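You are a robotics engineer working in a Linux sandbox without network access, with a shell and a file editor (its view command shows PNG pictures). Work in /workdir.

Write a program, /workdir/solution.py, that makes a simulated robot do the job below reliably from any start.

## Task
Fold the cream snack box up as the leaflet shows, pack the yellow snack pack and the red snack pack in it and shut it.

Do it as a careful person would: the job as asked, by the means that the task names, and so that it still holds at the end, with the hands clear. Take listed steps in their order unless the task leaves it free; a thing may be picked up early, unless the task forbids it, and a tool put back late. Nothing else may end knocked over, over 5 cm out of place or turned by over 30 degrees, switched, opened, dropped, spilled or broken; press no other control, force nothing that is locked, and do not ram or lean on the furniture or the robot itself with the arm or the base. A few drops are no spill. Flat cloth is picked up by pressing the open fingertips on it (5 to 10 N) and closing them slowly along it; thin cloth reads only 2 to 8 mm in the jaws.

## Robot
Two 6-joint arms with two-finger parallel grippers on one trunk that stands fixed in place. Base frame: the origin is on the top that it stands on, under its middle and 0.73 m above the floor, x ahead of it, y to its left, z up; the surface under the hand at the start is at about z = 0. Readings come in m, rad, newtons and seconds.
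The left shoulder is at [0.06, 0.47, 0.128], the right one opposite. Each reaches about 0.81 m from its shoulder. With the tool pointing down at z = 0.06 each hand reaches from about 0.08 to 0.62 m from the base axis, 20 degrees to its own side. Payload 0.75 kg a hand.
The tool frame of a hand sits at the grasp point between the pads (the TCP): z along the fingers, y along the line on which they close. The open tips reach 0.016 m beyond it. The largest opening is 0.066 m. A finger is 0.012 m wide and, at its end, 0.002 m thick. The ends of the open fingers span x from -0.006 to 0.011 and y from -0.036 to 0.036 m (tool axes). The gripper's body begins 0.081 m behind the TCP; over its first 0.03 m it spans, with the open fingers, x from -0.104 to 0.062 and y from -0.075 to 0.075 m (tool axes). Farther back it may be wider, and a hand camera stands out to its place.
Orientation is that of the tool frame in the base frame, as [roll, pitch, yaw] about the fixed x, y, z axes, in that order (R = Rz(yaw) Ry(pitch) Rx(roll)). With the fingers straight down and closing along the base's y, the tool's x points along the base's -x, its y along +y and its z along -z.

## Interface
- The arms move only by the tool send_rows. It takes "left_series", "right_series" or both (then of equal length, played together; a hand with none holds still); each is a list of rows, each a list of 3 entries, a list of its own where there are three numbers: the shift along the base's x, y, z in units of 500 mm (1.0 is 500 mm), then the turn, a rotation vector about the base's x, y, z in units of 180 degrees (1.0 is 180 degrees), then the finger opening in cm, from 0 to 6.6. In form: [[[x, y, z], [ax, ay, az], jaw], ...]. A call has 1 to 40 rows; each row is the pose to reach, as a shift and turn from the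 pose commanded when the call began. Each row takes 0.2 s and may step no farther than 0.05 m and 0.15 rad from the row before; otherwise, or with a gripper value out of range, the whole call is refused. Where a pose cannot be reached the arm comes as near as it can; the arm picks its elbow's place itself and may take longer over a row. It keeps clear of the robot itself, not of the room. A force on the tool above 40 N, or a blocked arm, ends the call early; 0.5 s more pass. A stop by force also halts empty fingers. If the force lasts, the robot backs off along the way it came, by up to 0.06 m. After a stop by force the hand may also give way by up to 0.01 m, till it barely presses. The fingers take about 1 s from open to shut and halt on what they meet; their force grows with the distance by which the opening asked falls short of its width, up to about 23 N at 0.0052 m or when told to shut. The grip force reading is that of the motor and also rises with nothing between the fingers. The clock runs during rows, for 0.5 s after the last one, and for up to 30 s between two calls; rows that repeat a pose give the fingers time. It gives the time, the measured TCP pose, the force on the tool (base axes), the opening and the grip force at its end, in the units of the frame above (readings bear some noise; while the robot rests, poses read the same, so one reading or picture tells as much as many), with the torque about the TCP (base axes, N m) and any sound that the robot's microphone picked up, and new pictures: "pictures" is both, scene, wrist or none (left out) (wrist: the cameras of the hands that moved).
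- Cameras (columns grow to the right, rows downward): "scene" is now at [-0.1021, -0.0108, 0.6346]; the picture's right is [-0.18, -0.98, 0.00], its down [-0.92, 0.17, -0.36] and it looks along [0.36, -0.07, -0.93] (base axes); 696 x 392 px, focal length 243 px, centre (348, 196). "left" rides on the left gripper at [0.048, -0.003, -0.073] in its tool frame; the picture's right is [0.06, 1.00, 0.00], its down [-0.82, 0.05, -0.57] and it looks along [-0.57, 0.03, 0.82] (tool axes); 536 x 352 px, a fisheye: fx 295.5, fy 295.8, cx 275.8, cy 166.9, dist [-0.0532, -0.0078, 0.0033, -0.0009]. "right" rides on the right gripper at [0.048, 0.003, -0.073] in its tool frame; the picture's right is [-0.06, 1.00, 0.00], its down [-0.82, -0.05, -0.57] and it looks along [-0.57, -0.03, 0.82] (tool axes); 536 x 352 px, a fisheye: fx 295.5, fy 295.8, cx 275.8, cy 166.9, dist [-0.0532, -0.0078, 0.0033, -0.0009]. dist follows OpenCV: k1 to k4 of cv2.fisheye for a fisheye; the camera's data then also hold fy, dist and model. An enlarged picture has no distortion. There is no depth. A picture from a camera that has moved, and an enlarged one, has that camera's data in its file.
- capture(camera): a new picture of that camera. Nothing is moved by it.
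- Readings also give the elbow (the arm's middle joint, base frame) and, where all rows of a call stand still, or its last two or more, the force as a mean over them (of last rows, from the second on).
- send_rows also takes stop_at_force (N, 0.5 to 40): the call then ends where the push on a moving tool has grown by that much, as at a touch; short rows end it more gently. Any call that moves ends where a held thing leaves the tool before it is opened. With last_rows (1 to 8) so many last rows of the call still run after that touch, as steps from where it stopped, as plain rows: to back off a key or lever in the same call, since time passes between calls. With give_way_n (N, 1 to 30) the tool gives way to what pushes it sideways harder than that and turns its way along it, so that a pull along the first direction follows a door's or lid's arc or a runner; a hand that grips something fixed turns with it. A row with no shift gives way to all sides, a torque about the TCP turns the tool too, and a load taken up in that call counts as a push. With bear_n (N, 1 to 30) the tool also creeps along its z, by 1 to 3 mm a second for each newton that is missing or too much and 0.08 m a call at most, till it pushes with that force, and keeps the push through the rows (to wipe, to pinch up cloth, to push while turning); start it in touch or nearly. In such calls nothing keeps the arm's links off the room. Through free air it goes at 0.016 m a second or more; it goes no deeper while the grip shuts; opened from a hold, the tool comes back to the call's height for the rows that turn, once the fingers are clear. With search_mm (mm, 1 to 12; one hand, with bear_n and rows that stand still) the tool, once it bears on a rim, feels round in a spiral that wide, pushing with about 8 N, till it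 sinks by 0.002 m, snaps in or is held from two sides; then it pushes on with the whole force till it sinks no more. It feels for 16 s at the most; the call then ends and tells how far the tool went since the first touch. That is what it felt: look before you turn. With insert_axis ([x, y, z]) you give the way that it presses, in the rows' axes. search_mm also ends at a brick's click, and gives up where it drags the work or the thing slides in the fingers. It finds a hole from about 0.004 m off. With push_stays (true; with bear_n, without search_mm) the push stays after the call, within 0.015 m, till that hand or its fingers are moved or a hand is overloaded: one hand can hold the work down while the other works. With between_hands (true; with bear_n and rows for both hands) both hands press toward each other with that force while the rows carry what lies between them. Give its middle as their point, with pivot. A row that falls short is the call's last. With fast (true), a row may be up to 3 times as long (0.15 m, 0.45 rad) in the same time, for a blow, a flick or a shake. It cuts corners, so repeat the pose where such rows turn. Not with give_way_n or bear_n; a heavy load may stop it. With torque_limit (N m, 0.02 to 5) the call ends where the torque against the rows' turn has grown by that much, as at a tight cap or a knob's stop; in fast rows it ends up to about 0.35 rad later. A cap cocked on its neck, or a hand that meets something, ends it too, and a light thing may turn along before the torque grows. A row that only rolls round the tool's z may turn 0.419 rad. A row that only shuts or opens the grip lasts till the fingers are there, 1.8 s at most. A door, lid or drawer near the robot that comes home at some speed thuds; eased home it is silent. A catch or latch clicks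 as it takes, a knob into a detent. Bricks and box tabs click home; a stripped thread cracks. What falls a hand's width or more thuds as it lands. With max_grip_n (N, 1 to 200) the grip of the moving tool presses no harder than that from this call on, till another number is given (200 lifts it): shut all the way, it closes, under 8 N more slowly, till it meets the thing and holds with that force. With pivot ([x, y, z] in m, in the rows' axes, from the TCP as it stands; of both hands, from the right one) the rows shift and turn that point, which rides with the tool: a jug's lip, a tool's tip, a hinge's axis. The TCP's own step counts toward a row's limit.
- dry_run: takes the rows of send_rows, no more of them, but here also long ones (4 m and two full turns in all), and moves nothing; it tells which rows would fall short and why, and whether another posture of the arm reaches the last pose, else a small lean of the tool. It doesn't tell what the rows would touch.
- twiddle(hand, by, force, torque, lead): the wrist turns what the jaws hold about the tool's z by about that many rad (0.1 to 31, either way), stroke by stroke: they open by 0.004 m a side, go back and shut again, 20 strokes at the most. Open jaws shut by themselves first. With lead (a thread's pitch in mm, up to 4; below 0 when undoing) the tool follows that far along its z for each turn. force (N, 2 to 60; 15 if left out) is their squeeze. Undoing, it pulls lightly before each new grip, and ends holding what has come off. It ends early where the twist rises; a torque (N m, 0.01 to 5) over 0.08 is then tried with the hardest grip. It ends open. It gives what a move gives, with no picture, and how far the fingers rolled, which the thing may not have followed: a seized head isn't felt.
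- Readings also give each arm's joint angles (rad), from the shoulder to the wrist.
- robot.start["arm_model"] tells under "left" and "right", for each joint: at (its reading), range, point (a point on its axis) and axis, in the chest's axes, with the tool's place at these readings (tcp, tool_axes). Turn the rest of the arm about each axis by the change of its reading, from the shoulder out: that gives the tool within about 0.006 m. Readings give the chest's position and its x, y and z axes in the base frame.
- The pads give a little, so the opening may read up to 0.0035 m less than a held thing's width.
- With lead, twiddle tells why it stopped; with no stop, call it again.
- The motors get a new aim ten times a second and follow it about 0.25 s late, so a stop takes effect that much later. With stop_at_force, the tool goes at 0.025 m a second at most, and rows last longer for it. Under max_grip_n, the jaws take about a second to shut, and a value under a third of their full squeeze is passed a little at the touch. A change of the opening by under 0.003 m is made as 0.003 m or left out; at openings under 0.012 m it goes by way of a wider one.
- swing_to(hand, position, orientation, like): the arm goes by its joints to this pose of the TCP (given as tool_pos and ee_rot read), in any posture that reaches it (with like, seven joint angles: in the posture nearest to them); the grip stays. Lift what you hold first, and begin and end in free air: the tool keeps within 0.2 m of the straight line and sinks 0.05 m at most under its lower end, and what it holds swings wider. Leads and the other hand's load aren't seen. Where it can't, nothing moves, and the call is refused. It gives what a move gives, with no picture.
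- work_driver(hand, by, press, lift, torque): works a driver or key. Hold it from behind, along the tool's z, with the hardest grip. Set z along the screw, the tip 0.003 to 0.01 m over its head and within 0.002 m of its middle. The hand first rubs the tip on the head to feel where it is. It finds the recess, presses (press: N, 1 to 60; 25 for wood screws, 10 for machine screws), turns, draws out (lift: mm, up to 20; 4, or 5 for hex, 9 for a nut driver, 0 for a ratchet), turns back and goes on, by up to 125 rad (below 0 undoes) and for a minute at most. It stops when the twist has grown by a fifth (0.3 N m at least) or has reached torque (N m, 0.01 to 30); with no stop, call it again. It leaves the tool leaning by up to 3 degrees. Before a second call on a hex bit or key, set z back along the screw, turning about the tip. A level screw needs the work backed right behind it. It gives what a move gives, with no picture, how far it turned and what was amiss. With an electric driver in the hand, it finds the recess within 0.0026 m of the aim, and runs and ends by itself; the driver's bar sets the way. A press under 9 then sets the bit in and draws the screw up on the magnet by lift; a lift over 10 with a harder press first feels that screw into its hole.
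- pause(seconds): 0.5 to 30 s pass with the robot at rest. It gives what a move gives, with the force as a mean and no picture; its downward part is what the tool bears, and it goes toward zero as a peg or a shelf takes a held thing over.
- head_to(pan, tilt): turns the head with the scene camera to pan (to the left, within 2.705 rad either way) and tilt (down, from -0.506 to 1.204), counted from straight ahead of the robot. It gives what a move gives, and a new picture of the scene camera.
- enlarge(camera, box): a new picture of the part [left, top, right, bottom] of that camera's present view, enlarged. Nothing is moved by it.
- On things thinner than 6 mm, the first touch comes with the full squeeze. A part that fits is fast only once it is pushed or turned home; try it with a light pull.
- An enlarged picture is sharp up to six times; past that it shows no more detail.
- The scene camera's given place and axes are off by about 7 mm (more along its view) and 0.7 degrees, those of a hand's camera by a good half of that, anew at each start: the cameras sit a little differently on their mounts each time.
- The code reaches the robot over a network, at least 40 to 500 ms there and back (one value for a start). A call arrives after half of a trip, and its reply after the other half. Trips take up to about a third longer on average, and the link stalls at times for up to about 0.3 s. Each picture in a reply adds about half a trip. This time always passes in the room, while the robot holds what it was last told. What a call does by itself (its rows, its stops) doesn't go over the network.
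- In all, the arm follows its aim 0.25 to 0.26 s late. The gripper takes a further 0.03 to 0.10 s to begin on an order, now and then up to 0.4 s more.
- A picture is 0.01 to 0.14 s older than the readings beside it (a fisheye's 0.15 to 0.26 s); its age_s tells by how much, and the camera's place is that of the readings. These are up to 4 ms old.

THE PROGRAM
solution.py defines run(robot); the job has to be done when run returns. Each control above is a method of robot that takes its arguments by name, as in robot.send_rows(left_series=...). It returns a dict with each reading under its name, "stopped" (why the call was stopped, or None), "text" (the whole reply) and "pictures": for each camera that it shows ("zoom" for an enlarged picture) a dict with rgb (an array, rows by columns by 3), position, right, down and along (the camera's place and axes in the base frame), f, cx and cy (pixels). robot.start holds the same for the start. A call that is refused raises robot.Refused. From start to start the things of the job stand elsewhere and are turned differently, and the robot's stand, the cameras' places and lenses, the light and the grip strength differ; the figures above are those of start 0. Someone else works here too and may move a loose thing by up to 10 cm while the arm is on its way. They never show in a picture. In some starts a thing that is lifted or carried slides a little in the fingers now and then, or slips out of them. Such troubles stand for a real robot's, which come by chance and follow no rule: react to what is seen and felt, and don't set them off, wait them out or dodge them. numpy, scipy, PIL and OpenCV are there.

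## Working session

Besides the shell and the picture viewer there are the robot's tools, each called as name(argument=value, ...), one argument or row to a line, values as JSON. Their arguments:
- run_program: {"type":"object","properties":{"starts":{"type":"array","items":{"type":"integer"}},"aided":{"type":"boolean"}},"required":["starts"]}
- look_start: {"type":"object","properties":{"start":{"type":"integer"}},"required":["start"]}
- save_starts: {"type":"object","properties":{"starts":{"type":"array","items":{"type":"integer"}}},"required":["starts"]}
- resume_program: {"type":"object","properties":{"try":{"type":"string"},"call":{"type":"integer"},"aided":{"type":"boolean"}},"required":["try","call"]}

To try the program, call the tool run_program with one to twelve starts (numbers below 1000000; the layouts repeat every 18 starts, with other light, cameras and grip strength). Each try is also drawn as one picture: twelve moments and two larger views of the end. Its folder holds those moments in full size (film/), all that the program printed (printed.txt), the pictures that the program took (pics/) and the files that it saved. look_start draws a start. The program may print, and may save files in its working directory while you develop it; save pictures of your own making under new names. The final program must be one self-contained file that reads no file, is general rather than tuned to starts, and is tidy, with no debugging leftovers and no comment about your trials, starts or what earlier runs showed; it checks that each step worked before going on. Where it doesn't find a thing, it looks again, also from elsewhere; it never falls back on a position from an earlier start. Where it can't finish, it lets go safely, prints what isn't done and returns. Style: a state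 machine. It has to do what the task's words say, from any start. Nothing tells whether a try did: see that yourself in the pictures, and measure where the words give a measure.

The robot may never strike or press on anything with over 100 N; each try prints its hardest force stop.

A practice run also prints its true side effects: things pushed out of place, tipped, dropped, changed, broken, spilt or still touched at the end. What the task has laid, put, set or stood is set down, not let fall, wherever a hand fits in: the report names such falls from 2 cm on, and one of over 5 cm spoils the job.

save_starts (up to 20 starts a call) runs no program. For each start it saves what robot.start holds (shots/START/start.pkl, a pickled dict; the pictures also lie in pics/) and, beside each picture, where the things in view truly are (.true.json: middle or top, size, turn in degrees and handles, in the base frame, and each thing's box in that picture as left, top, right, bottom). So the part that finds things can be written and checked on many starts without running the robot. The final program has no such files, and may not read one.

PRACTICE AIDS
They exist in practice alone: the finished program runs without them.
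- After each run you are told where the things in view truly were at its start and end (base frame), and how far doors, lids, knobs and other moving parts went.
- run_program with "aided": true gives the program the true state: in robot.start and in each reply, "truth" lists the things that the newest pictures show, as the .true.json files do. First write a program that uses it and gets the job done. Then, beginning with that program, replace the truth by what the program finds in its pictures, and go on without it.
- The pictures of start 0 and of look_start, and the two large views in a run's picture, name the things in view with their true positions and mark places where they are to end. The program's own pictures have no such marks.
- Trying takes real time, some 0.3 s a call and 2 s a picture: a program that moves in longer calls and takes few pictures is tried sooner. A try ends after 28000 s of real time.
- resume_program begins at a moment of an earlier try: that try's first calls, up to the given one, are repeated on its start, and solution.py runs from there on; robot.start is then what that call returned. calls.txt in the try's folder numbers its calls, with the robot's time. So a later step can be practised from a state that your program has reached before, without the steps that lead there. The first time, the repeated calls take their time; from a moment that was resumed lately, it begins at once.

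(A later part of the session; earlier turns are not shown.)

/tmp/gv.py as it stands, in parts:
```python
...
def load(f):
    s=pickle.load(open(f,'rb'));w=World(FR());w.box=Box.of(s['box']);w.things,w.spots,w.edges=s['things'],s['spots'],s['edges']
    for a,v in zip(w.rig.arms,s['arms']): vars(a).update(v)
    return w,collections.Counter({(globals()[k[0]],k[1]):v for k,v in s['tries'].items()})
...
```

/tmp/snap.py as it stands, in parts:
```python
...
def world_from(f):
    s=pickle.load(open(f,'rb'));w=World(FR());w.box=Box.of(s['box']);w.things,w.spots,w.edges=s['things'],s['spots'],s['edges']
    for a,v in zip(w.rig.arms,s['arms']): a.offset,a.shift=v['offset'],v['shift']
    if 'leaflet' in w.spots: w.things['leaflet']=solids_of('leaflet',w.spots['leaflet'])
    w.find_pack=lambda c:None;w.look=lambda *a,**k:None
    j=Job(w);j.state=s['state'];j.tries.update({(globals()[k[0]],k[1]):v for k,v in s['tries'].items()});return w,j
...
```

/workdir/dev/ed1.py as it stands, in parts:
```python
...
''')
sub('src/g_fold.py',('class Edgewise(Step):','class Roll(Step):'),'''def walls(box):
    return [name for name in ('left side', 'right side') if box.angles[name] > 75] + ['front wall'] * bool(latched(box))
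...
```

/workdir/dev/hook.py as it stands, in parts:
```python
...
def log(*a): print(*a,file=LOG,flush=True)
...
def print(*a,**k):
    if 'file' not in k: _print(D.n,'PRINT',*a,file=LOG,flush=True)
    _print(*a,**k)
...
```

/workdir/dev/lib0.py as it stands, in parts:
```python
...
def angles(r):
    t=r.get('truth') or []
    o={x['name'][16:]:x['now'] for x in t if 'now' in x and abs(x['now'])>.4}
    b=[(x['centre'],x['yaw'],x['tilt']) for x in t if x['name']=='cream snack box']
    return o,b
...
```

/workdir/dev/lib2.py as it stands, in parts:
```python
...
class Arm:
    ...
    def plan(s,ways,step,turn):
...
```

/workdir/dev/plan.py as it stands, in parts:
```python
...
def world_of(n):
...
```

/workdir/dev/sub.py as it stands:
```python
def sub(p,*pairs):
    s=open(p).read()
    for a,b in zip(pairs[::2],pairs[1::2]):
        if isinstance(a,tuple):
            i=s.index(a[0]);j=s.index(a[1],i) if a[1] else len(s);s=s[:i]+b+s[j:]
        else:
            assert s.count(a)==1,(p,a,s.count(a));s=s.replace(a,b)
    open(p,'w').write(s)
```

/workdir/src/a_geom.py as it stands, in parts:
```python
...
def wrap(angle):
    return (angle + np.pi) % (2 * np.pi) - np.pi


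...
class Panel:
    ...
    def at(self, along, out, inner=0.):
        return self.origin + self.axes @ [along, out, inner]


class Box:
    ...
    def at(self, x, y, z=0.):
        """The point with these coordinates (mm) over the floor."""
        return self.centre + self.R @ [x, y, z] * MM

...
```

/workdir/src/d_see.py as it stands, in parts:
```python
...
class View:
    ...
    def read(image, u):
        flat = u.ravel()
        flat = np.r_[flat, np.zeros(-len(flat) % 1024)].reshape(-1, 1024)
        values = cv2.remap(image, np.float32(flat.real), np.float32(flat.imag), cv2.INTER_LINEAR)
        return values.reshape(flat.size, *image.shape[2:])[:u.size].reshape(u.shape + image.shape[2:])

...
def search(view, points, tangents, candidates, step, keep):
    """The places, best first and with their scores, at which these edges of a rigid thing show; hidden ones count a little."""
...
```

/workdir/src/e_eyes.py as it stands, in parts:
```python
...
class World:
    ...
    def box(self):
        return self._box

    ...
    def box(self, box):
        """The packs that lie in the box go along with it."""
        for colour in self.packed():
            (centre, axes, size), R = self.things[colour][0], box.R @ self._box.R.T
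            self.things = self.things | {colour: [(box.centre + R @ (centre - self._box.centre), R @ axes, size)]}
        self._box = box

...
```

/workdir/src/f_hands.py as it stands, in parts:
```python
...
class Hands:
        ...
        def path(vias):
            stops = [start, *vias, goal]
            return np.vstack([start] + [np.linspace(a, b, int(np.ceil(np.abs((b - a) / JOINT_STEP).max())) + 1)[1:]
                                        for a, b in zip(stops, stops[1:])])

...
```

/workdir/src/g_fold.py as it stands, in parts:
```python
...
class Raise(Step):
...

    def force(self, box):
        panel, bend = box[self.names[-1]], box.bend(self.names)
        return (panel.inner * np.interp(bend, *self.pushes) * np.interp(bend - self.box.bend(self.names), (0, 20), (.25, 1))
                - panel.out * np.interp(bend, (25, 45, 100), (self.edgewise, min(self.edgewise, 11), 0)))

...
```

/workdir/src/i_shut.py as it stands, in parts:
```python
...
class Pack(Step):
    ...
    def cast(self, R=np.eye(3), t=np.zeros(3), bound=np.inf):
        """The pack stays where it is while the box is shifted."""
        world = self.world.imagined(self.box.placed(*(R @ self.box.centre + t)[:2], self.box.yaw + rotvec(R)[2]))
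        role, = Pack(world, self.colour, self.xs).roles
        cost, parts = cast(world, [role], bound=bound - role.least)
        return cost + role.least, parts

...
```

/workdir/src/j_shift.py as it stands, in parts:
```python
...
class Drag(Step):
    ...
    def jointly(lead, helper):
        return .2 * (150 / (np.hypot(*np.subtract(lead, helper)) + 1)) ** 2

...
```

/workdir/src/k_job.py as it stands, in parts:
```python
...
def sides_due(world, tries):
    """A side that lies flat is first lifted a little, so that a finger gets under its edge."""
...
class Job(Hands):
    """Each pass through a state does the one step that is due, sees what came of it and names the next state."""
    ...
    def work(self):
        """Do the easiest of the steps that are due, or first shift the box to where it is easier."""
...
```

```bash
cd /workdir && cat /tmp/snap.py; sed -n 156,175p runs/092_start107/calls.txt | cut -c1-250; cat src/c_plan.py
```

```text
import sys;sys.path.insert(0,'dev')
from plan import *
def world_from(f):
    s=pickle.load(open(f,'rb'));w=World(FR());w.box=Box.of(s['box']);w.things,w.spots,w.edges=s['things'],s['spots'],s['edges']
    for a,v in zip(w.rig.arms,s['arms']): a.offset,a.shift=v['offset'],v['shift']
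    if 'leaflet' in w.spots: w.things['leaflet']=solids_of('leaflet',w.spots['leaflet'])
    w.find_pack=lambda c:None;w.look=lambda *a,**k:None
    j=Job(w);j.state=s['state'];j.tries.update({(globals()[k[0]],k[1]):v for k,v in s['tries'].items()});return w,j
def real_arms(w,s):
    for a,v in zip(w.rig.arms,s['arms']): vars(a).update(v);a.tried=list(v['tried'])
for n in 'pose_at','joints_for': setattr(FA,n,getattr(Arm,n))
FA.joints=lambda a:a.joints_for(a.p,a.R)
156 330.5 s enlarge
157 337.8 s send_rows
158 342.5 s send_rows
159 343.7 s send_rows
160 343.8 s capture
161 346.1 s send_rows
162 347.9 s send_rows
163 349.0 s send_rows
164 350.6 s send_rows
165 352.2 s send_rows
166 353.2 s pause
167 355.8 s send_rows
168 357.8 s send_rows
169 357.8 s capture
170 362.5 s send_rows
171 367.1 s send_rows
172 369.4 s send_rows
173 369.5 s capture
174 369.6 s enlarge
175 375.7 s send_rows


# ---------------------------------------------------------------- keeping clear
# Arms are rows of spheres; everything else is a solid: (centre, axes, half sizes).

FINGER = np.array([(5, 15, 9), (9, 32, 14), (14, 52, 19), (16, 75, 22)]) * MM
BODY = np.array([(0, y, -104, 22) for y in (-56, -28, 0, 28, 56)] + [
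    (46, 0, -92, 22), (35, 0, -122, 20), (-82, 0, -138, 30), (-45, 0, -130, 25),
    (0, 0, -135, 36), (0, 0, -172, 36), (0, 0, -210, 38)]) * MM
FOREARM_AT, UPPER_AT = np.linspace(.13, 1, 7)[:, None], np.array([[.5], [.75]])
RADII = np.r_[np.repeat(FINGER[:, 2], 2), BODY[:, 3], [.035] * len(FOREARM_AT), [.05] * len(UPPER_AT)]
ENDS, FINGERS, WHOLE_HAND = 6, 2 * len(FINGER), 2 * len(FINGER) + len(BODY)

POSTS = [(0, 0, .053, .06)] + [(x, y, .102, .025) for x, y, _ in SHOULDER.values()]  # x, y, radius, top
GUARDED = POSTS[:1] + [(0, 0, .044, .22)] + [(x, y, .112, .125) for x, y, _ in SHOULDER.values()]  # the robot keeps its arms out of these
ROBOT = [(Z * .1, np.eye(3), np.array([.03, .03, .1])), (np.array([-.075, 0, .28]), turn(Y, -22.5), np.array([.02, .02, .2]))] + [
    (np.array([x + ahead, y, z]), np.eye(3), np.array(size)) for x, y, _ in SHOULDER.values()
    for ahead, z, size in ((0, .06, (.062, .062, .1)), (-.14, .02, (.07, .055, .06)))]
ARM_SPACE = .66  # a wall may stand that near, ahead or to a side


def hand_spheres(p, R, width):
    local = np.vstack([[(0, s * (width / 2 + y), -d) for y, d, _ in FINGER for s in (1, -1)], BODY[:, :3]])
    return p[..., None, :] + local @ np.swapaxes(R, -1, -2)


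def spheres(side, q, width):
    elbow, wrist, tip, R = links(side, q)
    elbow, wrist = elbow[..., None, :], wrist[..., None, :]
    return np.concatenate([hand_spheres(tip, R, width), wrist + (elbow - wrist) * FOREARM_AT,
                           SHOULDER[side] + (elbow - SHOULDER[side]) * UPPER_AT], -2)


def outside(*excess):
    """The distance from a body, given by how much its size is exceeded along each axis; below zero inside."""
    return np.sqrt(sum(np.maximum(d, 0) ** 2 for d in excess)) + np.minimum(np.maximum.reduce(excess), 0)


def distance(points, solids):
    """From each point to the nearest solid."""
    flat, nearest = points.reshape(-1, 3).T, np.full(points.shape[:-1], 1.).ravel()
    for centre, axes, size in solids:
        nearest = np.minimum(nearest, outside(*np.abs(axes.T @ flat - (centre @ axes)[:, None]) - size[:, None]))
    return nearest.reshape(points.shape[:-1])


def from_robot(points, posts=POSTS):
    x, y, z = np.moveaxis(points, -1, 0)
    return np.minimum.reduce([distance(points, ROBOT)] + [outside(np.hypot(x - a, y - b) - radius, z - top) for a, b, radius, top in posts])


def room(points, solids, skip=0):
    """The least gap between the spheres of an arm, but for the first few, and the solids."""
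    return (distance(points[..., skip:, :], solids) - RADII[skip:points.shape[-2]]).min(-1)


def headroom(points):
    """The least gap between an arm and the table, but for the ends of the fingers."""
    return (points[..., ENDS:, 2] - RADII[ENDS:points.shape[-2]]).min(-1) + 3 * MM


def own_room(points):
    """The least gap between an arm and the robot's own body or the room's walls."""
    points = points[..., :-len(UPPER_AT), :]
    return (np.minimum(from_robot(points, GUARDED), ARM_SPACE - np.abs(points[..., :2]).max(-1)) - RADII[:-len(UPPER_AT)]).min(-1)


def between(a, b):
    """The least gap between two arms or hands."""
    squares = (a * a).sum(-1)[..., None] + (b * b).sum(-1)[..., None, :] - 2 * a @ np.swapaxes(b, -1, -2)
    radii = RADII[:a.shape[-2]].astype(a.dtype)
    return (np.sqrt(np.abs(squares)) - (radii[:, None] + radii)).min((-1, -2))


def crossings(path, sheets):
    """How often an arm passes through these thin solids, given its spheres along a path."""
    count = 0
    for centre, axes, size in sheets:
        local = (path - centre) @ axes
        a, b = local[:-1], local[1:]
        hit = a + (b - a) * a[..., 2:] / (a[..., 2:] - b[..., 2:] + 1e-12)
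        count += ((a[..., 2] * b[..., 2] < 0) & (np.abs(hit[..., :2]) < size[:2] + RADII[:, None] / 2).all(-1)).any(-1).sum(0)
    return count


def strain(q):
    """How awkward a posture is: 0 at ease, 1 and more near a limit, with the arm straight or with the wrist over the shoulder."""
    waist, shoulder, elbow, twist, wrist, roll = np.moveaxis(q, -1, 0)
    reach = UPPER_ARM[0] * np.cos(shoulder) + UPPER_ARM[2] * np.sin(shoulder) + FOREARM * np.sin(shoulder + elbow)
    return np.maximum.reduce([0 * waist, (np.abs(waist) - 2.7) / .25, (shoulder - .95) / .2, (.17 - reach) / .08,
                              (.85 - elbow) / .4, (.35 - elbow) / .02, (elbow - 2.5) / .4, (np.abs(twist) - 1.3) / .9,
                              (.6 - wrist) / .35, (wrist - 1.9) / .22, (np.abs(roll) - 2.2) / .65])


def crowding(gap, ample=.025):
    """The cost of a gap: nothing where it is ample, 1 at a fifth of that, and steeply more below."""
    return (np.maximum(ample - gap, 0) / (.8 * ample)) ** 3


# ---------------------------------------------------------------- who does what, and where

def leaning():
    """Orientations of a hand that is used as a plain poker, and their costs."""
    ways = np.array([(tilt, azimuth, roll) for tilt in (0, 18, 34, 48) for azimuth in (range(0, 360, 30) if tilt else [0])
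                     for roll in range(0, 360, 60)])
    return np.array([turn(turn(Z, azimuth) @ X, tilt) @ turn(Z, roll) @ frame(-Z, Y) for tilt, azimuth, roll in ways]), .15 * (ways[:, 0] / 45) ** 2


POKERS = leaning()


def astride(outward, leans=(0,), best=0, tilts=(-44, -32, -18, 0, 18, 32, 44), weight=.2):
    """Orientations with the jaws across a crease, tilted along it and leaning outward from it, and their costs."""
    ways, crease = np.array(list(itertools.product((1, -1), tilts, leans))), np.cross(outward, Z)
    tools = [turn(crease, -lean) @ turn(outward, tilt) @ frame(-Z, outward * flip) for flip, tilt, lean in ways]
    return np.array(tools), weight * (ways[:, 1] / 45) ** 2 + .01 * np.abs(ways[:, 2] - best)


Key = collections.namedtuple('Key', 'p box turn force', defaults=[np.eye(3), np.zeros(3)])
Part = collections.namedtuple('Part', 'arm label R q')
GIVE = np.array([1.4, 1.4, .4]) * MM  # roughly how far a hand gives for each newton


class Role:
    """The ways in which a hand could do its part of a step, and what they cost wherever the box stands.

    A stroke is (label, keys, orientations, their costs). A key is a point that the hand passes, the box as it
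    then is, by what the hand has turned and how it pushes. The fingers may touch the `touched` panels and `handled` things.
    A helper `meets` the leading hand at pairs of keys; if none are given, it stays at its first key.
    """

    def __init__(self, strokes, width, touched, handled=(), meets=None, hover=HOVER):
        self.width, self.touched, self.handled, self.meets, self.gaps = width, touched, handled, meets, {}
        self.labels, self.boxes = [stroke[0] for stroke in strokes], [key.box for key in strokes[0][1]]
        self.stroke = np.concatenate([np.full(len(stroke[2]), i) for i, stroke in enumerate(strokes)])
        self.plain = np.concatenate([stroke[2] for stroke in strokes])
        paths = [keys + [Key(keys[0].p + hover * Z, None, keys[0].turn)] for _, keys, _, _ in strokes]
        self.points, turns, self.forces = (np.array([[getattr(key, field) for key in path] for path in paths]).swapaxes(0, 1)[:, self.stroke]
                                           for field in ('p', 'turn', 'force'))
        self.tools = turns @ self.plain
        self.hands = np.float32(hand_spheres(self.points, self.tools, width))
        self.solids = [(box.solids([name for name in PANELS if name not in touched]), box.solids(touched))
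                       for box in self.boxes + self.boxes[:1]]
        gap = np.min([np.minimum(room(hand, rest) + 3 * MM, room(hand, handles, FINGERS))
                      for hand, (rest, handles) in zip(self.hands, self.solids)], 0)
        self.cost = np.concatenate([stroke[3] for stroke in strokes]) + crowding(gap, .015) + crowding(headroom(self.hands).min(0), .018)
        self.least = self.cost.min()  # what no place of the box can spare the hand
        self.cost -= self.least
        self.ways = np.flatnonzero(self.cost < 3)

    def postures(self, arm, ways, R, t):
        """The joint angles at the keys, and the cost so far, were the box turned and shifted like this."""
        q = solve(arm.side, self.points[:, ways] @ R.T + t - arm.shift, R @ self.tools[:, ways])
        again = sum(.6 * np.exp(-((q[0] - tried) ** 2).sum(-1) / .1) for tried in arm.tried)
        wraps = (np.abs(np.diff(q[:-1], axis=0)) > np.pi).any((0, 2))
        return q, self.cost[ways] + 2 * strain(q).max(0) ** 3 + again + 20 * wraps

    def price(self, arm, ways, R, t, world):
        """The whole cost of each of these ways, and the arm's spheres as they are commanded at the keys."""
        q, cost = self.postures(arm, ways, R, t)
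        at = spheres(arm.side, q, self.width) + arm.shift
        aimed = spheres(arm.side, q - arm.offset + spring(arm.side, q, self.forces[:, ways] @ R.T), self.width)
        gaps = [room((points - t) @ R, rest + handles, WHOLE_HAND) for points, (rest, handles) in zip(at, self.solids)]
        give = np.linalg.norm(aimed - at, axis=-1)[..., 0].max(0)  # an arm that trails its aim too far is taken to be blocked
        return cost + crowding(np.min([*gaps, *room(at, world.but(*self.handled)), *own_room(aimed)], 0)) + crowding(.085 - give, .03), aimed

    def aims(self, key, ways):
        return self.hands[key, ways] + np.float32(self.forces[key, ways] * GIVE)[..., None, :]

    def part(self, arm, way, R, t):
        return Part(arm, self.labels[self.stroke[way]], self.plain[way], self.postures(arm, [way], R, t)[0][0, 0])

    def meetings(self, lead):
        return self.meets or [(key, 0) for key in range(len(lead.points))]

    def clash(self, lead, way):
        """What each of this helper's ways costs beside one way of the leading hand."""
        if way not in self.gaps:
            self.gaps[way] = np.min([between(self.aims(k, self.ways), lead.aims(i, way)) for i, k in self.meetings(lead)], 0)
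        return crowding(self.gaps[way], .035)


def cast(world, roles, R=np.eye(3), t=np.zeros(3), bound=np.inf, jointly=lambda lead, helper: 0.):
    """Give the leading role to one arm and the helpers' to the other; returns the cost and their parts."""
    (lead, *helpers), best = roles, (bound, None)
    for arm in world.rig.arms:
        other = world.rig.other(arm)
        ways = cheapest(lead, lead.ways, lead.postures(arm, lead.ways, R, t)[1], 120, best[0])
        if not len(ways):
            continue
        costs, at = lead.price(arm, ways, R, t, world)
        rough = [helper.postures(other, helper.ways, R, t)[1] for helper in helpers if costs.min() < best[0]]
        for i in cheapest(lead, ways, costs, 18, best[0], True):
            cost, parts = costs[i], [lead.part(arm, ways[i], R, t)]
            for helper, estimate in zip(helpers, rough):
                if cost >= best[0]:
                    break
                extra = np.array([jointly(parts[0].label, label) for label in helper.labels])[helper.stroke]
                picks = cheapest(helper, helper.ways, estimate + helper.clash(lead, ways[i]) + extra[helper.ways], 45, best[0] - cost)
                if not len(picks):
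                    cost = np.inf
                    break
                more, there = helper.price(other, picks, R, t, world)
                more += extra[picks] + crowding(np.min([between(there[k], at[j, i]) for j, k in helper.meetings(lead)], 0), .035)
                cost, parts = cost + more.min(), parts + [helper.part(other, picks[np.argmin(more)], R, t)]
            if cost < best[0]:
                best = cost, parts
    return best


def cheapest(role, ways, costs, count, bound, indices=False):
    """About so many of these ways, cheapest first, with a fair share for each stroke."""
    order = np.argsort(costs)
    order = order[costs[order] < bound]
    strokes = role.stroke[ways[order]]
    rank = (np.cumsum(strokes[:, None] == np.arange(len(role.labels)), 0))[np.arange(len(order)), strokes]
    order = order[np.sort(np.argsort(rank, kind='stable')[:count])]
    return order if indices else ways[order]
```

```bash
cd /workdir && export OMP_NUM_THREADS=1 OPENBLAS_NUM_THREADS=1; cat > /tmp/lit.py <<'E'
exec(open('/tmp/snap.py').read())
import glob,re
for d in sys.argv[1:]:
    L=open(d+'/log.txt').read().split('\n');c=0
    for i,l in enumerate(L):
        m=re.match(r'(\d+) Raise (\w+ side a little) ',l)
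        if not m: continue
        c+=1
        if c>6: break
        f=d+'/snap%04d.pkl'%int(m[1]);s=pickle.load(open(f,'rb'))
        try: w,j=world_from(f)
        except Exception as e: print(d,e);break
        for a,v in zip(w.rig.arms,s['arms']): a.tried=list(v['tried'])
        st=sides_due(w,j.tries).get(m[2])
        if st is None: continue
        cost,parts=st.cast()
        nxt=next(x for x in L[i+1:] if ' look ' in x);k='LS' if m[2][0]=='l' else 'RS'
        r=re.search(k+r'(-?\d+)',nxt);at=re.search(r'@(-?\d+),(-?\d+),(-?\d+)',nxt)
        name=m[2][:-9];p=w.box[name].at(parts[0].label,.05);loc=w.box.R.T@(p-w.box.centre)*1e3
        dy=np.degrees(wrap(np.radians(float(at[3]))-w.box.yaw));mv=np.hypot(float(at[1])-w.box.centre[0]*1e3,float(at[2])-w.box.centre[1]*1e3)
        print(d[5:],m[2][0],'a0=%.0f'%w.box.angles[name],'y',int(round(loc[1])),'hold',(int(parts[1].label[0]*np.sign(loc[0])),int(parts[1].label[1])),'off',int(round(loc[1]-parts[1].label[1])),*['%s%s'%(p.arm.side[0],np.round(st.box.R.T@p.R[:,2]*10).astype(int)[:2]) for p in parts],'|',' '.join(l.split()[7:]),'->',r[1] if r else 0,'turn %.0f move %.0f'%(dy,mv),'!!' if '!!' in L[i+1] else '')
E
(python /tmp/lit.py runs/092_* > /tmp/a.txt 2>&1 &  python /tmp/lit.py runs/087_* runs/086_* > /tmp/b.txt 2>&1; wait); cat /tmp/a.txt /tmp/b.txt | cut -c1-150
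```

```text
092_start103 r a0=0 y 40 hold (-15, -45) off 85 r[-1  0] l[3 5] | r[-1 0] l[3 5] -> 0 turn 3 move 6 
092_start103 r a0=0 y -40 hold (-45, -45) off 5 r[-1  0] l[3 5] | r[-1 0] l[3 5] -> 11 turn 1 move 3 
092_start103 l a0=0 y 40 hold (-15, -45) off 85 r[1 0] l[0 3] | r[1 0] l[0 3] -> 5 turn -4 move 7 
092_start103 l a0=4 y 40 hold (-15, -45) off 85 r[ 1 -3] l[0 3] | r[ 1 -3] l[0 3] -> 9 turn -2 move 5 
092_start107 l a0=0 y 40 hold (-15, 0) off 40 r[1 0] l[-3  5] | r[1 0] l[-3 5] -> 7 turn -2 move 0 
092_start107 r a0=0 y 40 hold (15, -45) off 85 r[-1  0] l[0 6] | r[-1 0] l[0 6] -> 0 turn 5 move 8 
092_start107 r a0=0 y 40 hold (15, -45) off 85 r[-1  0] l[0 6] | r[-1 0] l[0 6] -> 0 turn 4 move 8 
092_start107 r a0=0 y 40 hold (15, -45) off 85 r[-2  0] l[1 6] | r[-1 0] l[1 6] -> 0 turn 4 move 8 
092_start107 r a0=0 y 40 hold (15, -45) off 85 r[-2  0] l[1 5] | r[-2 0] l[1 5] -> 0 turn 4 move 8 
092_start107 r a0=0 y 40 hold (15, -45) off 85 r[-1  0] l[1 6] | r[-1 0] l[1 6] -> 0 turn 5 move 8 
092_start110 l a0=0 y 40 hold (-15, -45) off 85 r[1 0] l[-1  3] | r[1 0] l[-1 3] -> 4 turn -4 move 5 
092_start110 l a0=4 y 0 hold (-15, -45) off 45 r[ 1 -3] l[-1  3] | r[ 1 -3] l[-1 3] -> 12 turn -2 move 3 
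092_start110 r a0=0 y 40 hold (-15, -45) off 85 r[-1  0] l[-1  3] | r[-1 0] l[-1 3] -> 0 turn 3 move 5 
092_start110 r a0=0 y 40 hold (15, -45) off 85 r[-2  0] l[1 3] | r[-2 0] l[1 3] -> 12 turn 3 move 5 
092_start112 l a0=0 y 40 hold (-45, -45) off 85 r[1 0] l[1 3] | r[1 0] l[1 3] -> 3 turn -4 move 6 
092_start112 l a0=4 y 0 hold (-45, -45) off 45 r[ 1 -3] l[1 3] | r[ 1 -3] l[1 3] -> 10 turn -2 move 3 
092_start112 r a0=0 y 40 hold (15, -45) off 85 r[-1  0] l[1 3] | r[-1 0] l[1 3] -> 3 turn 4 move 6 
092_start134 l a0=0 y 40 hold (-15, -45) off 85 l[1 0] r[-1  3] | l[1 0] r[-1 3] -> 0 turn -3 move 6 
092_start134 l a0=0 y -40 hold (-45, -45) off 5 l[1 0] r[-2  5] | l[1 0] r[-2 5] -> 13 turn -1 move 2 
092_start134 r a0=0 y 40 hold (-15, -45) off 85 l[-1  0] r[1 3] | l[-1 0] r[1 3] -> 6 turn 2 move 5 
092_start149 r a0=0 y 40 hold (-15, -45) off 85 l[-2  0] r[-6  5] | l[-2 0] r[-6 5] -> 0 turn 5 move 13 !!
092_start149 r a0=0 y 40 hold (-15, -45) off 85 l[-1  0] r[1 3] | l[-1 0] r[1 3] -> 7 turn 4 move 8 
092_start149 l a0=0 y 0 hold (-45, -45) off 45 l[1 0] r[-1  3] | l[1 0] r[-1 3] -> 10 turn -1 move 2 
087_start29 l a0=0 y 40 hold (-15, -45) off 85 r[1 0] l[-1  3] | r[1 0] l[-1 3] -> 9 turn -3 move 5 
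087_start29 r a0=0 y 40 hold (15, -45) off 85 r[-1  0] l[0 6] | r[-1 0] l[0 6] -> 3 turn 5 move 8 
087_start29 r a0=0 y 40 hold (-15, -45) off 85 r[-2  0] l[-1  3] | r[-2 0] l[-1 3] -> 14 turn 3 move 5 
087_start36 l a0=0 y 40 hold (-15, -45) off 85 r[1 0] l[1 5] | r[1 0] l[1 5] -> 6 turn -3 move 8 
087_start36 r a0=0 y 40 hold (-15, -45) off 85 r[-1  0] l[0 3] | r[-1 0] l[0 3] -> 6 turn 4 move 5 
087_start38 l a0=0 y 40 hold (-15, -45) off 85 r[1 0] l[-1  3] | r[1 0] l[-1 3] -> 0 turn -4 move 3 
087_start38 l a0=0 y 40 hold (-15, -45) off 85 r[2 0] l[-1  3] | r[2 0] l[-1 3] -> 0 turn -3 move 2 
087_start38 l a0=0 y 40 hold (-15, -45) off 85 r[1 0] l[-1  3] | r[1 0] l[-2 5] -> 11 turn -2 move 4 
087_start38 r a0=0 y 40 hold (15, -45) off 85 r[-1  0] l[1 5] | r[-1 0] l[1 5] -> 0 turn 4 move 8 
087_start38 r a0=0 y 40 hold (15, -45) off 85 r[-2  0] l[1 3] | r[-2 0] l[1 3] -> 0 turn 3 move 8 
087_start38 r a0=0 y 40 hold (15, -45) off 85 r[-2  0] l[1 3] | r[-1 0] l[2 5] -> 0 turn 4 move 5 
087_start40 l a0=0 y 40 hold (-45, -45) off 85 r[1 0] l[1 3] | r[1 0] l[1 3] -> 0 turn -4 move 5 
087_start40 l a0=0 y 40 hold (-45, -45) off 85 r[2 0] l[1 3] | r[2 0] l[1 3] -> 0 turn -4 move 5 
087_start40 l a0=0 y 40 hold (-15, -45) off 85 r[1 0] l[-1  3] | r[1 0] l[-1 3] -> 3 turn -3 move 3 
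087_start40 l a0=0 y 40 hold (-45, -45) off 85 r[1 0] l[1 3] | r[1 0] l[1 3] -> 13 turn -3 move 6 
087_start40 r a0=0 y 0 hold (-15, -45) off 45 r[-1  0] l[3 5] | r[-1 0] l[3 5] -> 9 turn 2 move 2 
087_start43 l a0=0 y 40 hold (-15, -45) off 85 r[1 0] l[0 3] | r[1 0] l[0 3] -> 5 turn -2 move 8 
087_start43 r a0=0 y 40 hold (-15, -45) off 85 r[-1  0] l[0 3] | r[-1 0] l[0 3] -> 0 turn 3 move 6 
087_start43 r a0=0 y 40 hold (15, -45) off 85 r[-2  0] l[2 3] | r[-2 0] l[2 3] -> 12 turn 4 move 7 
087_start85 l a0=0 y 40 hold (-15, -45) off 85 r[1 0] l[0 3] | r[1 0] l[0 3] -> 4 turn -3 move 7 
087_start85 l a0=4 y 40 hold (15, -45) off 85 r[ 1 -3] l[0 3] | r[ 1 -3] l[0 3] -> 7 turn -3 move 8 
087_start85 r a0=0 y 40 hold (15, -45) off 85 r[-1  0] l[3 5] | r[-1 0] l[3 5] -> 0 turn 4 move 5 
087_start85 r a0=0 y -40 hold (-45, -45) off 5 r[-1  0] l[1 6] | r[-1 0] l[1 6] -> 13 turn 0 move 2 
086_start21 l a0=0 y 40 hold (-15, 0) off 40 r[1 0] l[-3  5] | r[1 0] l[-3 5] -> 9 turn -1 move 2 
086_start21 r a0=0 y 40 hold (15, -45) off 85 r[-1  0] l[3 5] | r[-1 0] l[3 5] -> 0 turn 4 move 7 
086_start21 r a0=0 y 40 hold (15, -45) off 85 r[-1 -3] l[0 3] | r[-1 -3] l[0 3] -> 3 turn 5 move 9 
086_start22 l a0=-4 y 40 hold (-45, -45) off 85 r[1 0] l[1 3] | r[1 0] l[1 3] -> 2 turn -4 move 8 
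086_start22 l a0=0 y 0 hold (-15, -45) off 45 r[ 1 -3] l[1 5] | r[ 1 -3] l[1 5] -> 12 turn -2 move 4 
086_start22 r a0=0 y 40 hold (15, -45) off 85 r[-1  0] l[2 5] | r[-1 0] l[2 5] -> 5 turn 3 move 5 
086_start26 l a0=0 y 40 hold (-15, -45) off 85 l[1 0] r[-1  3] | l[1 0] r[-1 3] -> 7 turn -3 move 4 
086_start26 r a0=0 y -40 hold (-45, 0) off -40 r[-1  0] l[ 0 -3] | r[-1 0] l[ 0 -3] -> 0 turn -0 move 3 
086_start32 l a0=0 y 40 hold (-45, 0) off 40 l[1 0] r[-3  0] | l[1 0] r[-3 0] -> 0 turn 1 move 2 
086_start32 l a0=-4 y 40 hold (-45, 0) off 40 l[1 0] r[-3  1] | l[1 0] r[-3 1] -> 0 turn 1 move 1 !!
086_start32 l a0=-4 y -40 hold (-45, 0) off -40 l[2 0] r[-2 -2] | l[2 0] r[-2 -2] -> -0 turn 1 move 1 !!
086_start32 l a0=-4 y -40 hold (-45, 0) off -40 l[1 0] r[-1 -3] | l[1 0] r[-1 -3] -> 3 turn 1 move 1 
086_start32 r a0=0 y 40 hold (-15, 0) off 40 r[-1  0] l[6 0] | r[-1 0] l[6 0] -> 7 turn 1 move 2 
086_start52 l a0=0 y 40 hold (-15, -45) off 85 r[1 0] l[0 3] | r[1 0] l[0 3] -> 5 turn -4 move 6 
086_start52 r a0=0 y 40 hold (15, -45) off 85 r[-1  0] l[1 6] | r[-1 0] l[1 6] -> 3 turn 3 move 6 
086_start52 r a0=4 y 40 hold (15, -45) off 85 r[-1 -3] l[-1  3] | r[-1 -3] l[-1 3] -> 6 turn 3 move 6 
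086_start67 r a0=0 y 40 hold (15, -45) off 85 r[-1  0] l[3 5] | r[-1 0] l[3 5] -> 0 turn 4 move 6 
086_start67 r a0=0 y -40 hold (-45, -45) off 5 r[-1  0] l[3 5] | r[-1 0] l[3 5] -> 12 turn 1 move 2 
086_start67 l a0=0 y 40 hold (15, -45) off 85 r[1 0] l[0 6] | r[1 0] l[0 6] -> 0 turn -4 move 7 
086_start67 l a0=0 y 40 hold (-15, -45) off 85 r[1 0] l[3 5] | r[1 0] l[4 6] -> 0 turn -2 move 14 
086_start67 l a0=0 y 40 hold (-45, 0) off 40 r[2 0] l[3 7] | r[1 0] l[3 7] -> 0 turn -3 move 13 
086_start67 l a0=0 y 40 hold (-15, -45) off 85 r[2 0] l[2 5] | r[2 0] l[2 5] -> 4 turn -3 move 6 
```

```bash
cd /workdir && cat src/j_shift.py; cat dev/plan.py; grep -n "jointly" src/*.py
```

```text
# ---------------------------------------------------------------- shifting the box to where the hands get at it

EASY, HARD, HOPELESS = .9, 2.5, 12  # costs of a step
BOWS = np.array([np.zeros(3)] + [about(2, angle) @ X * size for size in (.02, .04, .07) for angle in np.arange(8) * np.pi / 4])
GRAZES = {0.: 0., .01: 2., .02: 5.}  # by how much a box that is hemmed in may brush what stands round it, and the cost of that


class Drag(Step):
    """Slide the box with a fingertip on each of two panels that lie flat."""

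    def __init__(self, world, goal, bow):
        super().__init__(world)
        self.goal, self.bow, boxes = goal, bow, [self.box.toward(goal, bow, t) for t in (0, .5, 1)]
        flat = [name for name in PANELS if self.box.corners([name])[:, 2].max() < 5 * MM]
        spots = [(x, y) for name, ys in (('inner wall', [-168]), ('floor', [-45, 45]), ('lid', [170, 230])) if name in flat
                 for y in ys for x in (-50, 50)]
        strokes = [(spot, [Key(box.at(*spot, 3), box, force=-Z * 7) for box in boxes], *POKERS) for spot in spots]
        self.roles = [Role(strokes, 0., flat, meets=[(k, k) for k in range(len(boxes) + 1)])] * 2

    @staticmethod
    def jointly(lead, helper):
        return .2 * (150 / (np.hypot(*np.subtract(lead, helper)) + 1)) ** 2

    def play(self, *parts):
        self.reach({arm: Way(self.box.at(*spot, 3), R).raised() for arm, spot, R, _ in parts})
        self.world.confirm()
        n, ways = int(max(np.linalg.norm(self.goal.at(*spot) - self.box.at(*spot)) for _, spot, *_ in parts) / .008) + 3, {}
        for arm, spot, *_ in parts:
            self.press(arm, self.box.at(*spot, 3), 7)
            shifts = [self.box.toward(self.goal, self.bow, t).at(*spot) - self.box.at(*spot) for t in np.linspace(0, 1, n)]
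            ways[arm] = [Way(arm.p + b, force=arm.force + unit(b - a + Z * 1e-9) * 4) for a, b in zip(shifts, shifts[1:])]
        self.rig.move(ways, step=None)
        self.world.box = self.goal
        for _ in range(2):
            self.rig.move({arm: [Way(arm.p + (path[-1].p - arm.pose()[0]) * [.8, .8, 0])] for arm, path in ways.items()}, step=.008)
        self.rig.move({arm: [Way(arm.pose()[0], force=-Z * 5), Way(force=np.zeros(3)), Way(arm.pose()[0] + Z * .01)] for arm in ways})
        self.leave(*ways)


class Carry(ByWall):
    """Slide the box by one of its walls."""

    def __init__(self, world, goal, bow):
        super().__init__(world)
        self.goal, self.bow = goal, bow
        self.roles = self.pinching(self.slide(5), lambda _, along: 2 * abs(along)),

    def slide(self, count):
        return [self.box.toward(self.goal, self.bow, t) for t in np.linspace(0, 1, count)]

    def play(self, lead):
        arm = lead.arm
        self.reach({arm: self.over(lead).raised()})
        self.world.confirm()
        self.pinch(lead)
        self.world.box = self.goal
        arm.move(self.ways(lead, self.slide(16)[1:]), carrying=True)
        arm.settle()
        arm.go(width=.024)
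        self.leave(arm)


def sweep(boxes):
    """Points along the edges of the box in these states."""
    points = np.vstack([box.rim()[0][::4] for box in boxes])
    return points[np.unique((points / .004).round(), axis=0, return_index=True)[1]]


def gaps_of(points, world, R=np.eye(3), t=np.zeros(3)):
    """The least gaps from these points of the box, turned and shifted, to the things and to the robot, under which flat card passes."""
    at = points @ np.swapaxes(R, -1, -2) + t[..., None, :]
    return np.array([distance(at, world.but()).min(-1), from_robot(at[..., points[:, 2] > 6 * MM, :]).min(-1, initial=1) - 4 * MM])


def site_cost(step, R, t):
    """What it costs to have the box there during the step: what is worked on has to lie on the table."""
    lead = step.roles[0]
    low = step.box.corners(['floor', *lead.touched, *step.expected])
    at = low[low[:, 2] < .02] @ np.swapaxes(R, -1, -2) + t[..., None, :]
    return crowding(gaps_of(sweep(lead.boxes), step.world, R, t).min(0), .02) + crowding(step.world.on_table(at).min(-1))


def course_to(goal, world, most):
    """The cost and the bow of the clearest course along which the box slides to the goal, if that costs less than `most`."""
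    box = world.box
    rim = sweep([box.placed(0., 0., 0.)])
    floors = np.clip(gaps_of(rim, world, box.R, box.centre), (2 * MM, -1), 8 * MM) - 2 * MM
    for (graze, cost), bow in itertools.product(GRAZES.items(), BOWS):
        cost += 5 * np.linalg.norm(bow)
        if cost >= most:
            break
        course = box.toward(goal, bow, np.linspace(.1, 1, 10))
        gaps = gaps_of(rim - graze * unit(rim * [1, 1, 0]), world, course.R, course.centre).min(1)
        if all(gaps > floors + (0, graze / 2)) and world.on_table(course.centre).min() > .06:
            return cost, bow
    return np.inf, None


def shifts_for(step, cost, later):
    """Places to which the box can slide and at which the step would cost clearly less: total, place and bow, best first.

    A place counts for more where the later steps can be done as well.
    """
    box, found = step.box, []

    def weigh(candidates, best):
        turns = wrap(candidates[:, 2] - box.yaw)
        R = about(2, turns)
        t = candidates * [1, 1, 0] - R @ box.centre
        fixed = .35 + np.linalg.norm(candidates[:, :2] - box.centre[:2], axis=1) + .1 * np.abs(turns) + site_cost(step, R, t)
        good = []
        for i in np.argsort(fixed):
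            bound, goal = min(best + .6, cost) - fixed[i], box.placed(*candidates[i])
            more, parts = step.cast(R[i], t[i], bound) if bound > 0 else (0, None)
            effort, bow = course_to(goal, step.world, bound - more) if parts else (np.inf, None)
            if effort < np.inf:
                good.append((fixed[i] + more + effort, i, bow))
                best = min(best, good[-1][0])
        for total, i, bow in sorted(good)[:120]:
            for k, other in enumerate(later):
                room_left = EASY - site_cost(other, R[i], t[i])
                total -= .85 ** k * (room_left - other.cast(R[i], t[i], room_left)[0] if room_left > 0 else 0)
            found.append((total, tuple(candidates[i]), tuple(bow)))
        return best

    least = weigh(places(np.arange(.07, .3, .025), np.arange(-.3, .31, .025), box.yaw + np.radians(np.arange(-105, 106, 15))), cost)
    if found:
        weigh(around(np.array(min(found)[1]), .01, 1, .1), least)
    return [(total, box.placed(*place), np.array(bow)) for total, place, bow in sorted(found)]
# offline: plan the whole job on a layout with expected outcomes
import glob,json,sys,time,pickle
exec(''.join(open(f).read() for f in sorted(glob.glob('src/[a-y]_*.py'))))
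np.set_printoptions(precision=1,suppress=True,linewidth=200)
SHORT={'left side':'LS','right side':'RS','left front ear':'LF','right front ear':'RF','left back ear':'LB','right back ear':'RB','front wall':'F','wall top':'T','inner wall':'I','back wall':'B','lid':'L','lid flap':'P','left lid wing':'LW','right lid wing':'RW','left side again':'LS2','right side again':'RS2'}
def truth(n):
    T={}
    for f in glob.glob(f'shots/{n}/pics/*.true.json'):
        d=json.load(open(f));d=d if isinstance(d,list) else d.get('things',d)
        for t in d: T[t['name']]=t
    for f in glob.glob(f'runs/074_start{n}/data.pkl'): T.update(pickle.load(open(f,'rb'))['T'])
    return T
class FA:
    def __init__(s,side): s.side=side;s.offset=np.zeros(6);s.shift=np.zeros(3);s.tried=[]
class FR:
    def __init__(s): s.left,s.right=s.arms=FA('left'),FA('right')
    other=Rig.other
    def call(s,*a,**k): pass
EDGE={5:.329,8:.397,14:.339}
def world_of(n):
    T=truth(n);w=World(FR());b=T['cream snack box'];w.box=Box(*b['centre'][:2],np.radians(b['yaw']));w.things={}
    for k,nm in(('box leaflet','leaflet'),('small board','board')):
        if k in T: w.things[nm]=solids_of(nm,np.r_[T[k]['centre'][:2],np.radians(T[k]['yaw']%180-180)])
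    for c in COLOURS:
        t=T.get(c+' snack pack') or T['small board'];w.things[c]=[(np.r_[t['centre'][:2],.02],about(2,np.radians(t['yaw'])),PACK/2)]
    if n in EDGE: w.edges.append((X,EDGE[n]))
    w.find_pack=lambda c:None;w.look=lambda *a,**k:None
    return w
def fake(s,*parts):
    w=s.world
    if hasattr(s,'goal'):
        w.box=s.goal
    elif isinstance(s,Pack): w.things[s.colour]=[(w.box.at(parts[0].label[0],10,14),w.box.R,PACK/2)]
    else:
        e=dict(s.expected)
        if isinstance(s,Ear): n=s.name.split()[0]+' side';e[n]=w.box.angles[n]-3
        w.box=w.box.bent(e)
for c in Tip,Raise,Ear,Roll,Twist,Crimp,Pack,Shut,PressShut,Drag,Carry: c.play=fake
def told(s,name,step,cost,parts,shift):
    if shift: g=shift[0].goal;print('[%.1f>%d,%d,%d%s]'%(cost,*g.centre[:2]*1e3,np.degrees(g.yaw),'b%d'%(np.linalg.norm(shift[0].bow)*1e3) if shift[0].bow.any() else ''),end=' ',flush=True)
    else: print('%s%s%s%.1f'%(type(step).__name__[:2],SHORT.get(name,name[0]),parts[0].arm.side[0] if parts else '?',cost),end=' ',flush=True)
Job.told=told
if __name__=='__main__':
  for n in map(int,sys.argv[1:]):
    w=world_of(n);j=Job(w);j.state='sides';t=time.time();print(n,'%d,%d,%d'%(*w.box.centre[:2]*1e3,np.degrees(w.box.yaw)),end=': ')
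    try: j.run()
    except GiveUp as e: print('GIVEUP',e,end=' ')
    print('%.0fs'%(time.time()-t))
src/c_plan.py:183:def cast(world, roles, R=np.eye(3), t=np.zeros(3), bound=np.inf, jointly=lambda lead, helper: 0.):
src/c_plan.py:198:                extra = np.array([jointly(parts[0].label, label) for label in helper.labels])[helper.stroke]
src/f_hands.py:180:    def jointly(lead, helper):
src/f_hands.py:185:        return cast(self.world, self.roles, R, t, bound, self.jointly)
src/j_shift.py:23:    def jointly(lead, helper):
```

```bash
cd /workdir && export OMP_NUM_THREADS=1 OPENBLAS_NUM_THREADS=1 PYTHONPATH=dev; python - <<'E'
from sub import sub
sub('src/g_fold.py','''    def force(self, box):
        panel, bend = box[self.names[-1]]''','''    def jointly(self, along, spot):
        """A hard push whose line misses the holding finger turns the box instead of lifting the edge."""
        lever = np.cross(self.outward, self.box[self.names[-1]].at(along, 0) - self.box.at(*spot))[2]
        return .7 * (lever / .045) ** 2 * (self.edgewise > 20)

    def force(self, box):
        panel, bend = box[self.names[-1]]''')
E
cat > /tmp/sides.py <<'E'
import sys;sys.path.insert(0,'dev')
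from plan import *
import plan
_t=plan.told
def told(s,name,step,cost,parts,shift):
    _t(s,name,step,cost,parts,shift)
    if not shift and 'little' in name: print('(%.0f %s)'%(np.sqrt(step.jointly(parts[0].label,parts[1].label)/.7)*45,''.join('%s%s'%(p.arm.side[0],np.round(step.box.R.T@p.R[:,2]*10).astype(int)[:2]) for p in parts)),end=' ')
Job.told=told
for n in map(int,sys.argv[1:]):
    w=world_of(n);j=Job(w);j.state='sides';t=time.time();print(n,'%d,%d,%d'%(*w.box.centre[:2]*1e3,np.degrees(w.box.yaw)),end=': ')
    while j.state=='sides': j.state=j.work()
    print('%.0fs'%(time.time()-t))
E
(python /tmp/sides.py 0 1 2 3 4 5 6 7 8 > /tmp/a.txt 2>&1 &  python /tmp/sides.py 9 10 11 12 13 14 15 16 17 > /tmp/b.txt 2>&1; wait); cat /tmp/a.txt /tmp/b.txt | sed 's/Raleft/L/g;s/Raright/R/g'
```

```text
Traceback (most recent call last):
  File "/tmp/sides.py", line 2, in <module>
    from plan import *
  File "/workdir/dev/plan.py", line 3, in <module>
    exec(''.join(open(f).read() for f in sorted(glob.glob('src/[a-y]_*.py'))))
    ~~~~^^^^^^^^^^^^^^^^^^^^^^^^^^^^^^^^^^^^^^^^^^^^^^^^^^^^^^^^^^^^^^^^^^^^^^
  File "<string>", line 14, in <module>
ModuleNotFoundError: No module named 'cv2'
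Traceback (most recent call last):
  File "/tmp/sides.py", line 2, in <module>
    from plan import *
  File "/workdir/dev/plan.py", line 3, in <module>
    exec(''.join(open(f).read() for f in sorted(glob.glob('src/[a-y]_*.py'))))
    ~~~~^^^^^^^^^^^^^^^^^^^^^^^^^^^^^^^^^^^^^^^^^^^^^^^^^^^^^^^^^^^^^^^^^^^^^^
  File "<string>", line 14, in <module>
ModuleNotFoundError: No module named 'cv2'
```

```bash
cd /workdir && export OMP_NUM_THREADS=1 OPENBLAS_NUM_THREADS=1; grep -n "def jointly" src/g_fold.py; (python /tmp/sides.py 0 1 2 3 4 5 6 7 8 > /tmp/a.txt 2>&1 &  python /tmp/sides.py 9 10 11 12 13 14 15 16 17 > /tmp/b.txt 2>&1; wait); cat /tmp/a.txt /tmp/b.txt | sed 's/Raleft/L/g;s/Raright/R/g'
```

```text
39:    def jointly(self, along, spot):
0 124,-226,-169: Ralr0.9 (5 r[2 0]l[1 5]) RaLSr0.2 [15.1>194,-174,-184] Rarr0.7 (5 r[-2 -3]l[2 5]) RaRSr0.1 10s
1 104,-173,162: Ralr0.6 (40 r[1 0]l[-2  5]) RaLSr0.2 [62.1>159,-149,126] Rarl0.4 (5 l[-1  0]r[2 2]) RaRSl0.2 13s
2 85,-192,161: Ralr0.6 (0 r[1 0]l[1 7]) RaLSr0.2 [55.5>169,-189,166] Rarr0.8 (5 r[-1 -3]l[2 5]) RaRSr0.2 8s
3 98,-185,149: Ralr0.2 (0 r[2 0]l[-3  5]) RaLSr0.2 [31.1>130,-199,104b20] Rarl0.2 (5 l[-1  0]r[1 3]) RaRSl0.2 9s
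4 31,-185,145: [26.8>95,-139,124] Ralr0.2 (5 r[1 0]l[-2  5]) RaLSr0.2 [60.0>145,-189,190] Rarr0.4 (5 r[-2  0]l[4 4]) RaRSr0.2 24s
5 124,232,-20: [1.3>145,190,-100] Rarr0.1 (0 r[-1  0]l[ 4 -4]) Rall0.3 (5 l[1 0]r[-3  1]) RaLSl0.3 RaRSr0.3 26s
6 135,-140,-180: Ralr0.6 (5 r[2 0]l[0 6]) RaLSr0.1 [79.2>194,-174,-174] Rarr0.4 (0 r[-2  0]l[1 6]) RaRSr0.1 10s
7 131,-195,-175: Ralr0.7 (0 r[2 0]l[0 6]) RaLSr0.1 [1.0>194,-174,-175] Rarr0.5 (0 r[-2  0]l[0 6]) RaRSr0.1 6s
8 218,135,9: Rarl0.2 (0 l[-1  0]r[4 4]) RaRSl0.1 Rall0.6 (0 l[1 0]r[-3  7]) RaLSl0.1 1s
9 115,-201,-167: [1.0>145,-174,-212] Ralr0.1 (5 r[1 0]l[-3  1]) RaLSr0.1 [1.0>120,-199,-257b20] Rarl0.2 (5 l[-1  0]r[3 1]) RaRSl0.3 22s
10 60,-191,-177: [1.2>155,-184,-207] Ralr0.2 (0 r[2 0]l[-5  3]) RaLSr0.1 [0.9>145,-174,-162] Rarr0.2 (5 r[-1  0]l[2 2]) RaRSr0.2 34s
11 90,-181,164: Ralr0.7 (0 r[ 2 -3]l[-2  5]) RaLSl0.2 [61.2>169,-149,134] Rarl0.6 (5 l[-1  3]r[ 3 -1]) RaRSl0.1 11s
12 108,-270,169: Ralr0.7 (5 r[1 0]l[-1  5]) [1.6>110,-209,184] RaLSl0.2 Rarr0.3 (5 r[-2  0]l[3 5]) RaRSr0.5 8s
13 95,-253,-168: [2.1>80,-189,-177] Ralr1.1 (40 r[1 0]l[0 6]) RaLSl0.2 [3.5>105,-209,-177] Rarr0.3 (5 r[-1  0]l[3 5]) RaRSr0.3 34s
14 188,69,-7: [4.3>155,60,-82] Rarr0.1 (0 r[-1  0]l[3 1]) Rall0.1 (0 l[1 0]r[-3 -1]) RaLSl0.1 [17.9>205,150,-112b40] RaRSr0.2 58s
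15 115,-211,162: Ralr0.2 (0 r[1 0]l[-2  5]) RaLSr0.2 [6.6>155,-184,117] Rarl0.2 (5 l[-1  0]r[1 3]) RaRSl0.2 12s
16 82,-209,178: Ralr0.8 (40 r[1 0]l[3 7]) RaLSl0.2 [2.9>169,-199,172] Rarr0.8 (5 r[-1 -3]l[2 5]) RaRSr0.2 5s
17 115,-244,145: [6.7>155,-174,120] Ralr0.1 (0 r[1 0]l[-5  3]) Rarl0.1 (5 l[-1  0]r[3 2]) RaRSl0.1 RaLSr0.2 20s
```

```bash
cd /workdir && export OMP_NUM_THREADS=1 OPENBLAS_NUM_THREADS=1; cat > final.sh <<'E'
#!/bin/bash
# builds the clean solution.py
cat src/[a-y]_*.py | grep -vE '^\s*self\.(note|told)\(' > solution.py
python -m py_compile solution.py && wc solution.py && grep -nE 'note|told|open\(|pickle|truth' solution.py
E
chmod +x final.sh; ./final.sh; python -m pyflakes solution.py 2>&1 | head; grep -n -B2 -A1 "self.note" src/*.py | grep -E "^\S+-[0-9]+-.*:$"
(python dev/plan.py 0 1 2 3 4 5 6 7 8 > /tmp/a.txt 2>&1 &  python dev/plan.py 9 10 11 12 13 14 15 16 17 > /tmp/b.txt 2>&1; wait); cat /tmp/a.txt /tmp/b.txt | python -c "
import sys,re
for l in sys.stdin:
    print(l.split(':')[0].split()[0],'shifts',l.count('['),'hard',[x for x in re.findall(r'[A-Z][A-Za-z0-9]*?[lr?]\d+\.\d',l) if float(re.search(r'\d+\.\d$',x)[0][-4:].lstrip('2') if 0 else re.search(r'[lr?](\d+\.\d)$',x)[1])>.9],'GIVEUP' in l or 'While' in l,l.split()[-1])"
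```

```text
  2445  16325 128283 solution.py
1291:        """Where the hand's camera truly is, told by the flat blank in its picture; None if it doesn't show."""
python3.13: No module named pyflakes
src/g_fold.py-71-        for part in np.array_split(self.boxes, 2):
src/g_fold.py-74-        if self.jam:
src/g_fold.py-232-        for lean in 10, 15:
src/h_lid.py-88-        for way in ways:
Still running in the background as job /tmp/bash_jobs.1000/d3a9c2d96f23 (pid 8077).
```

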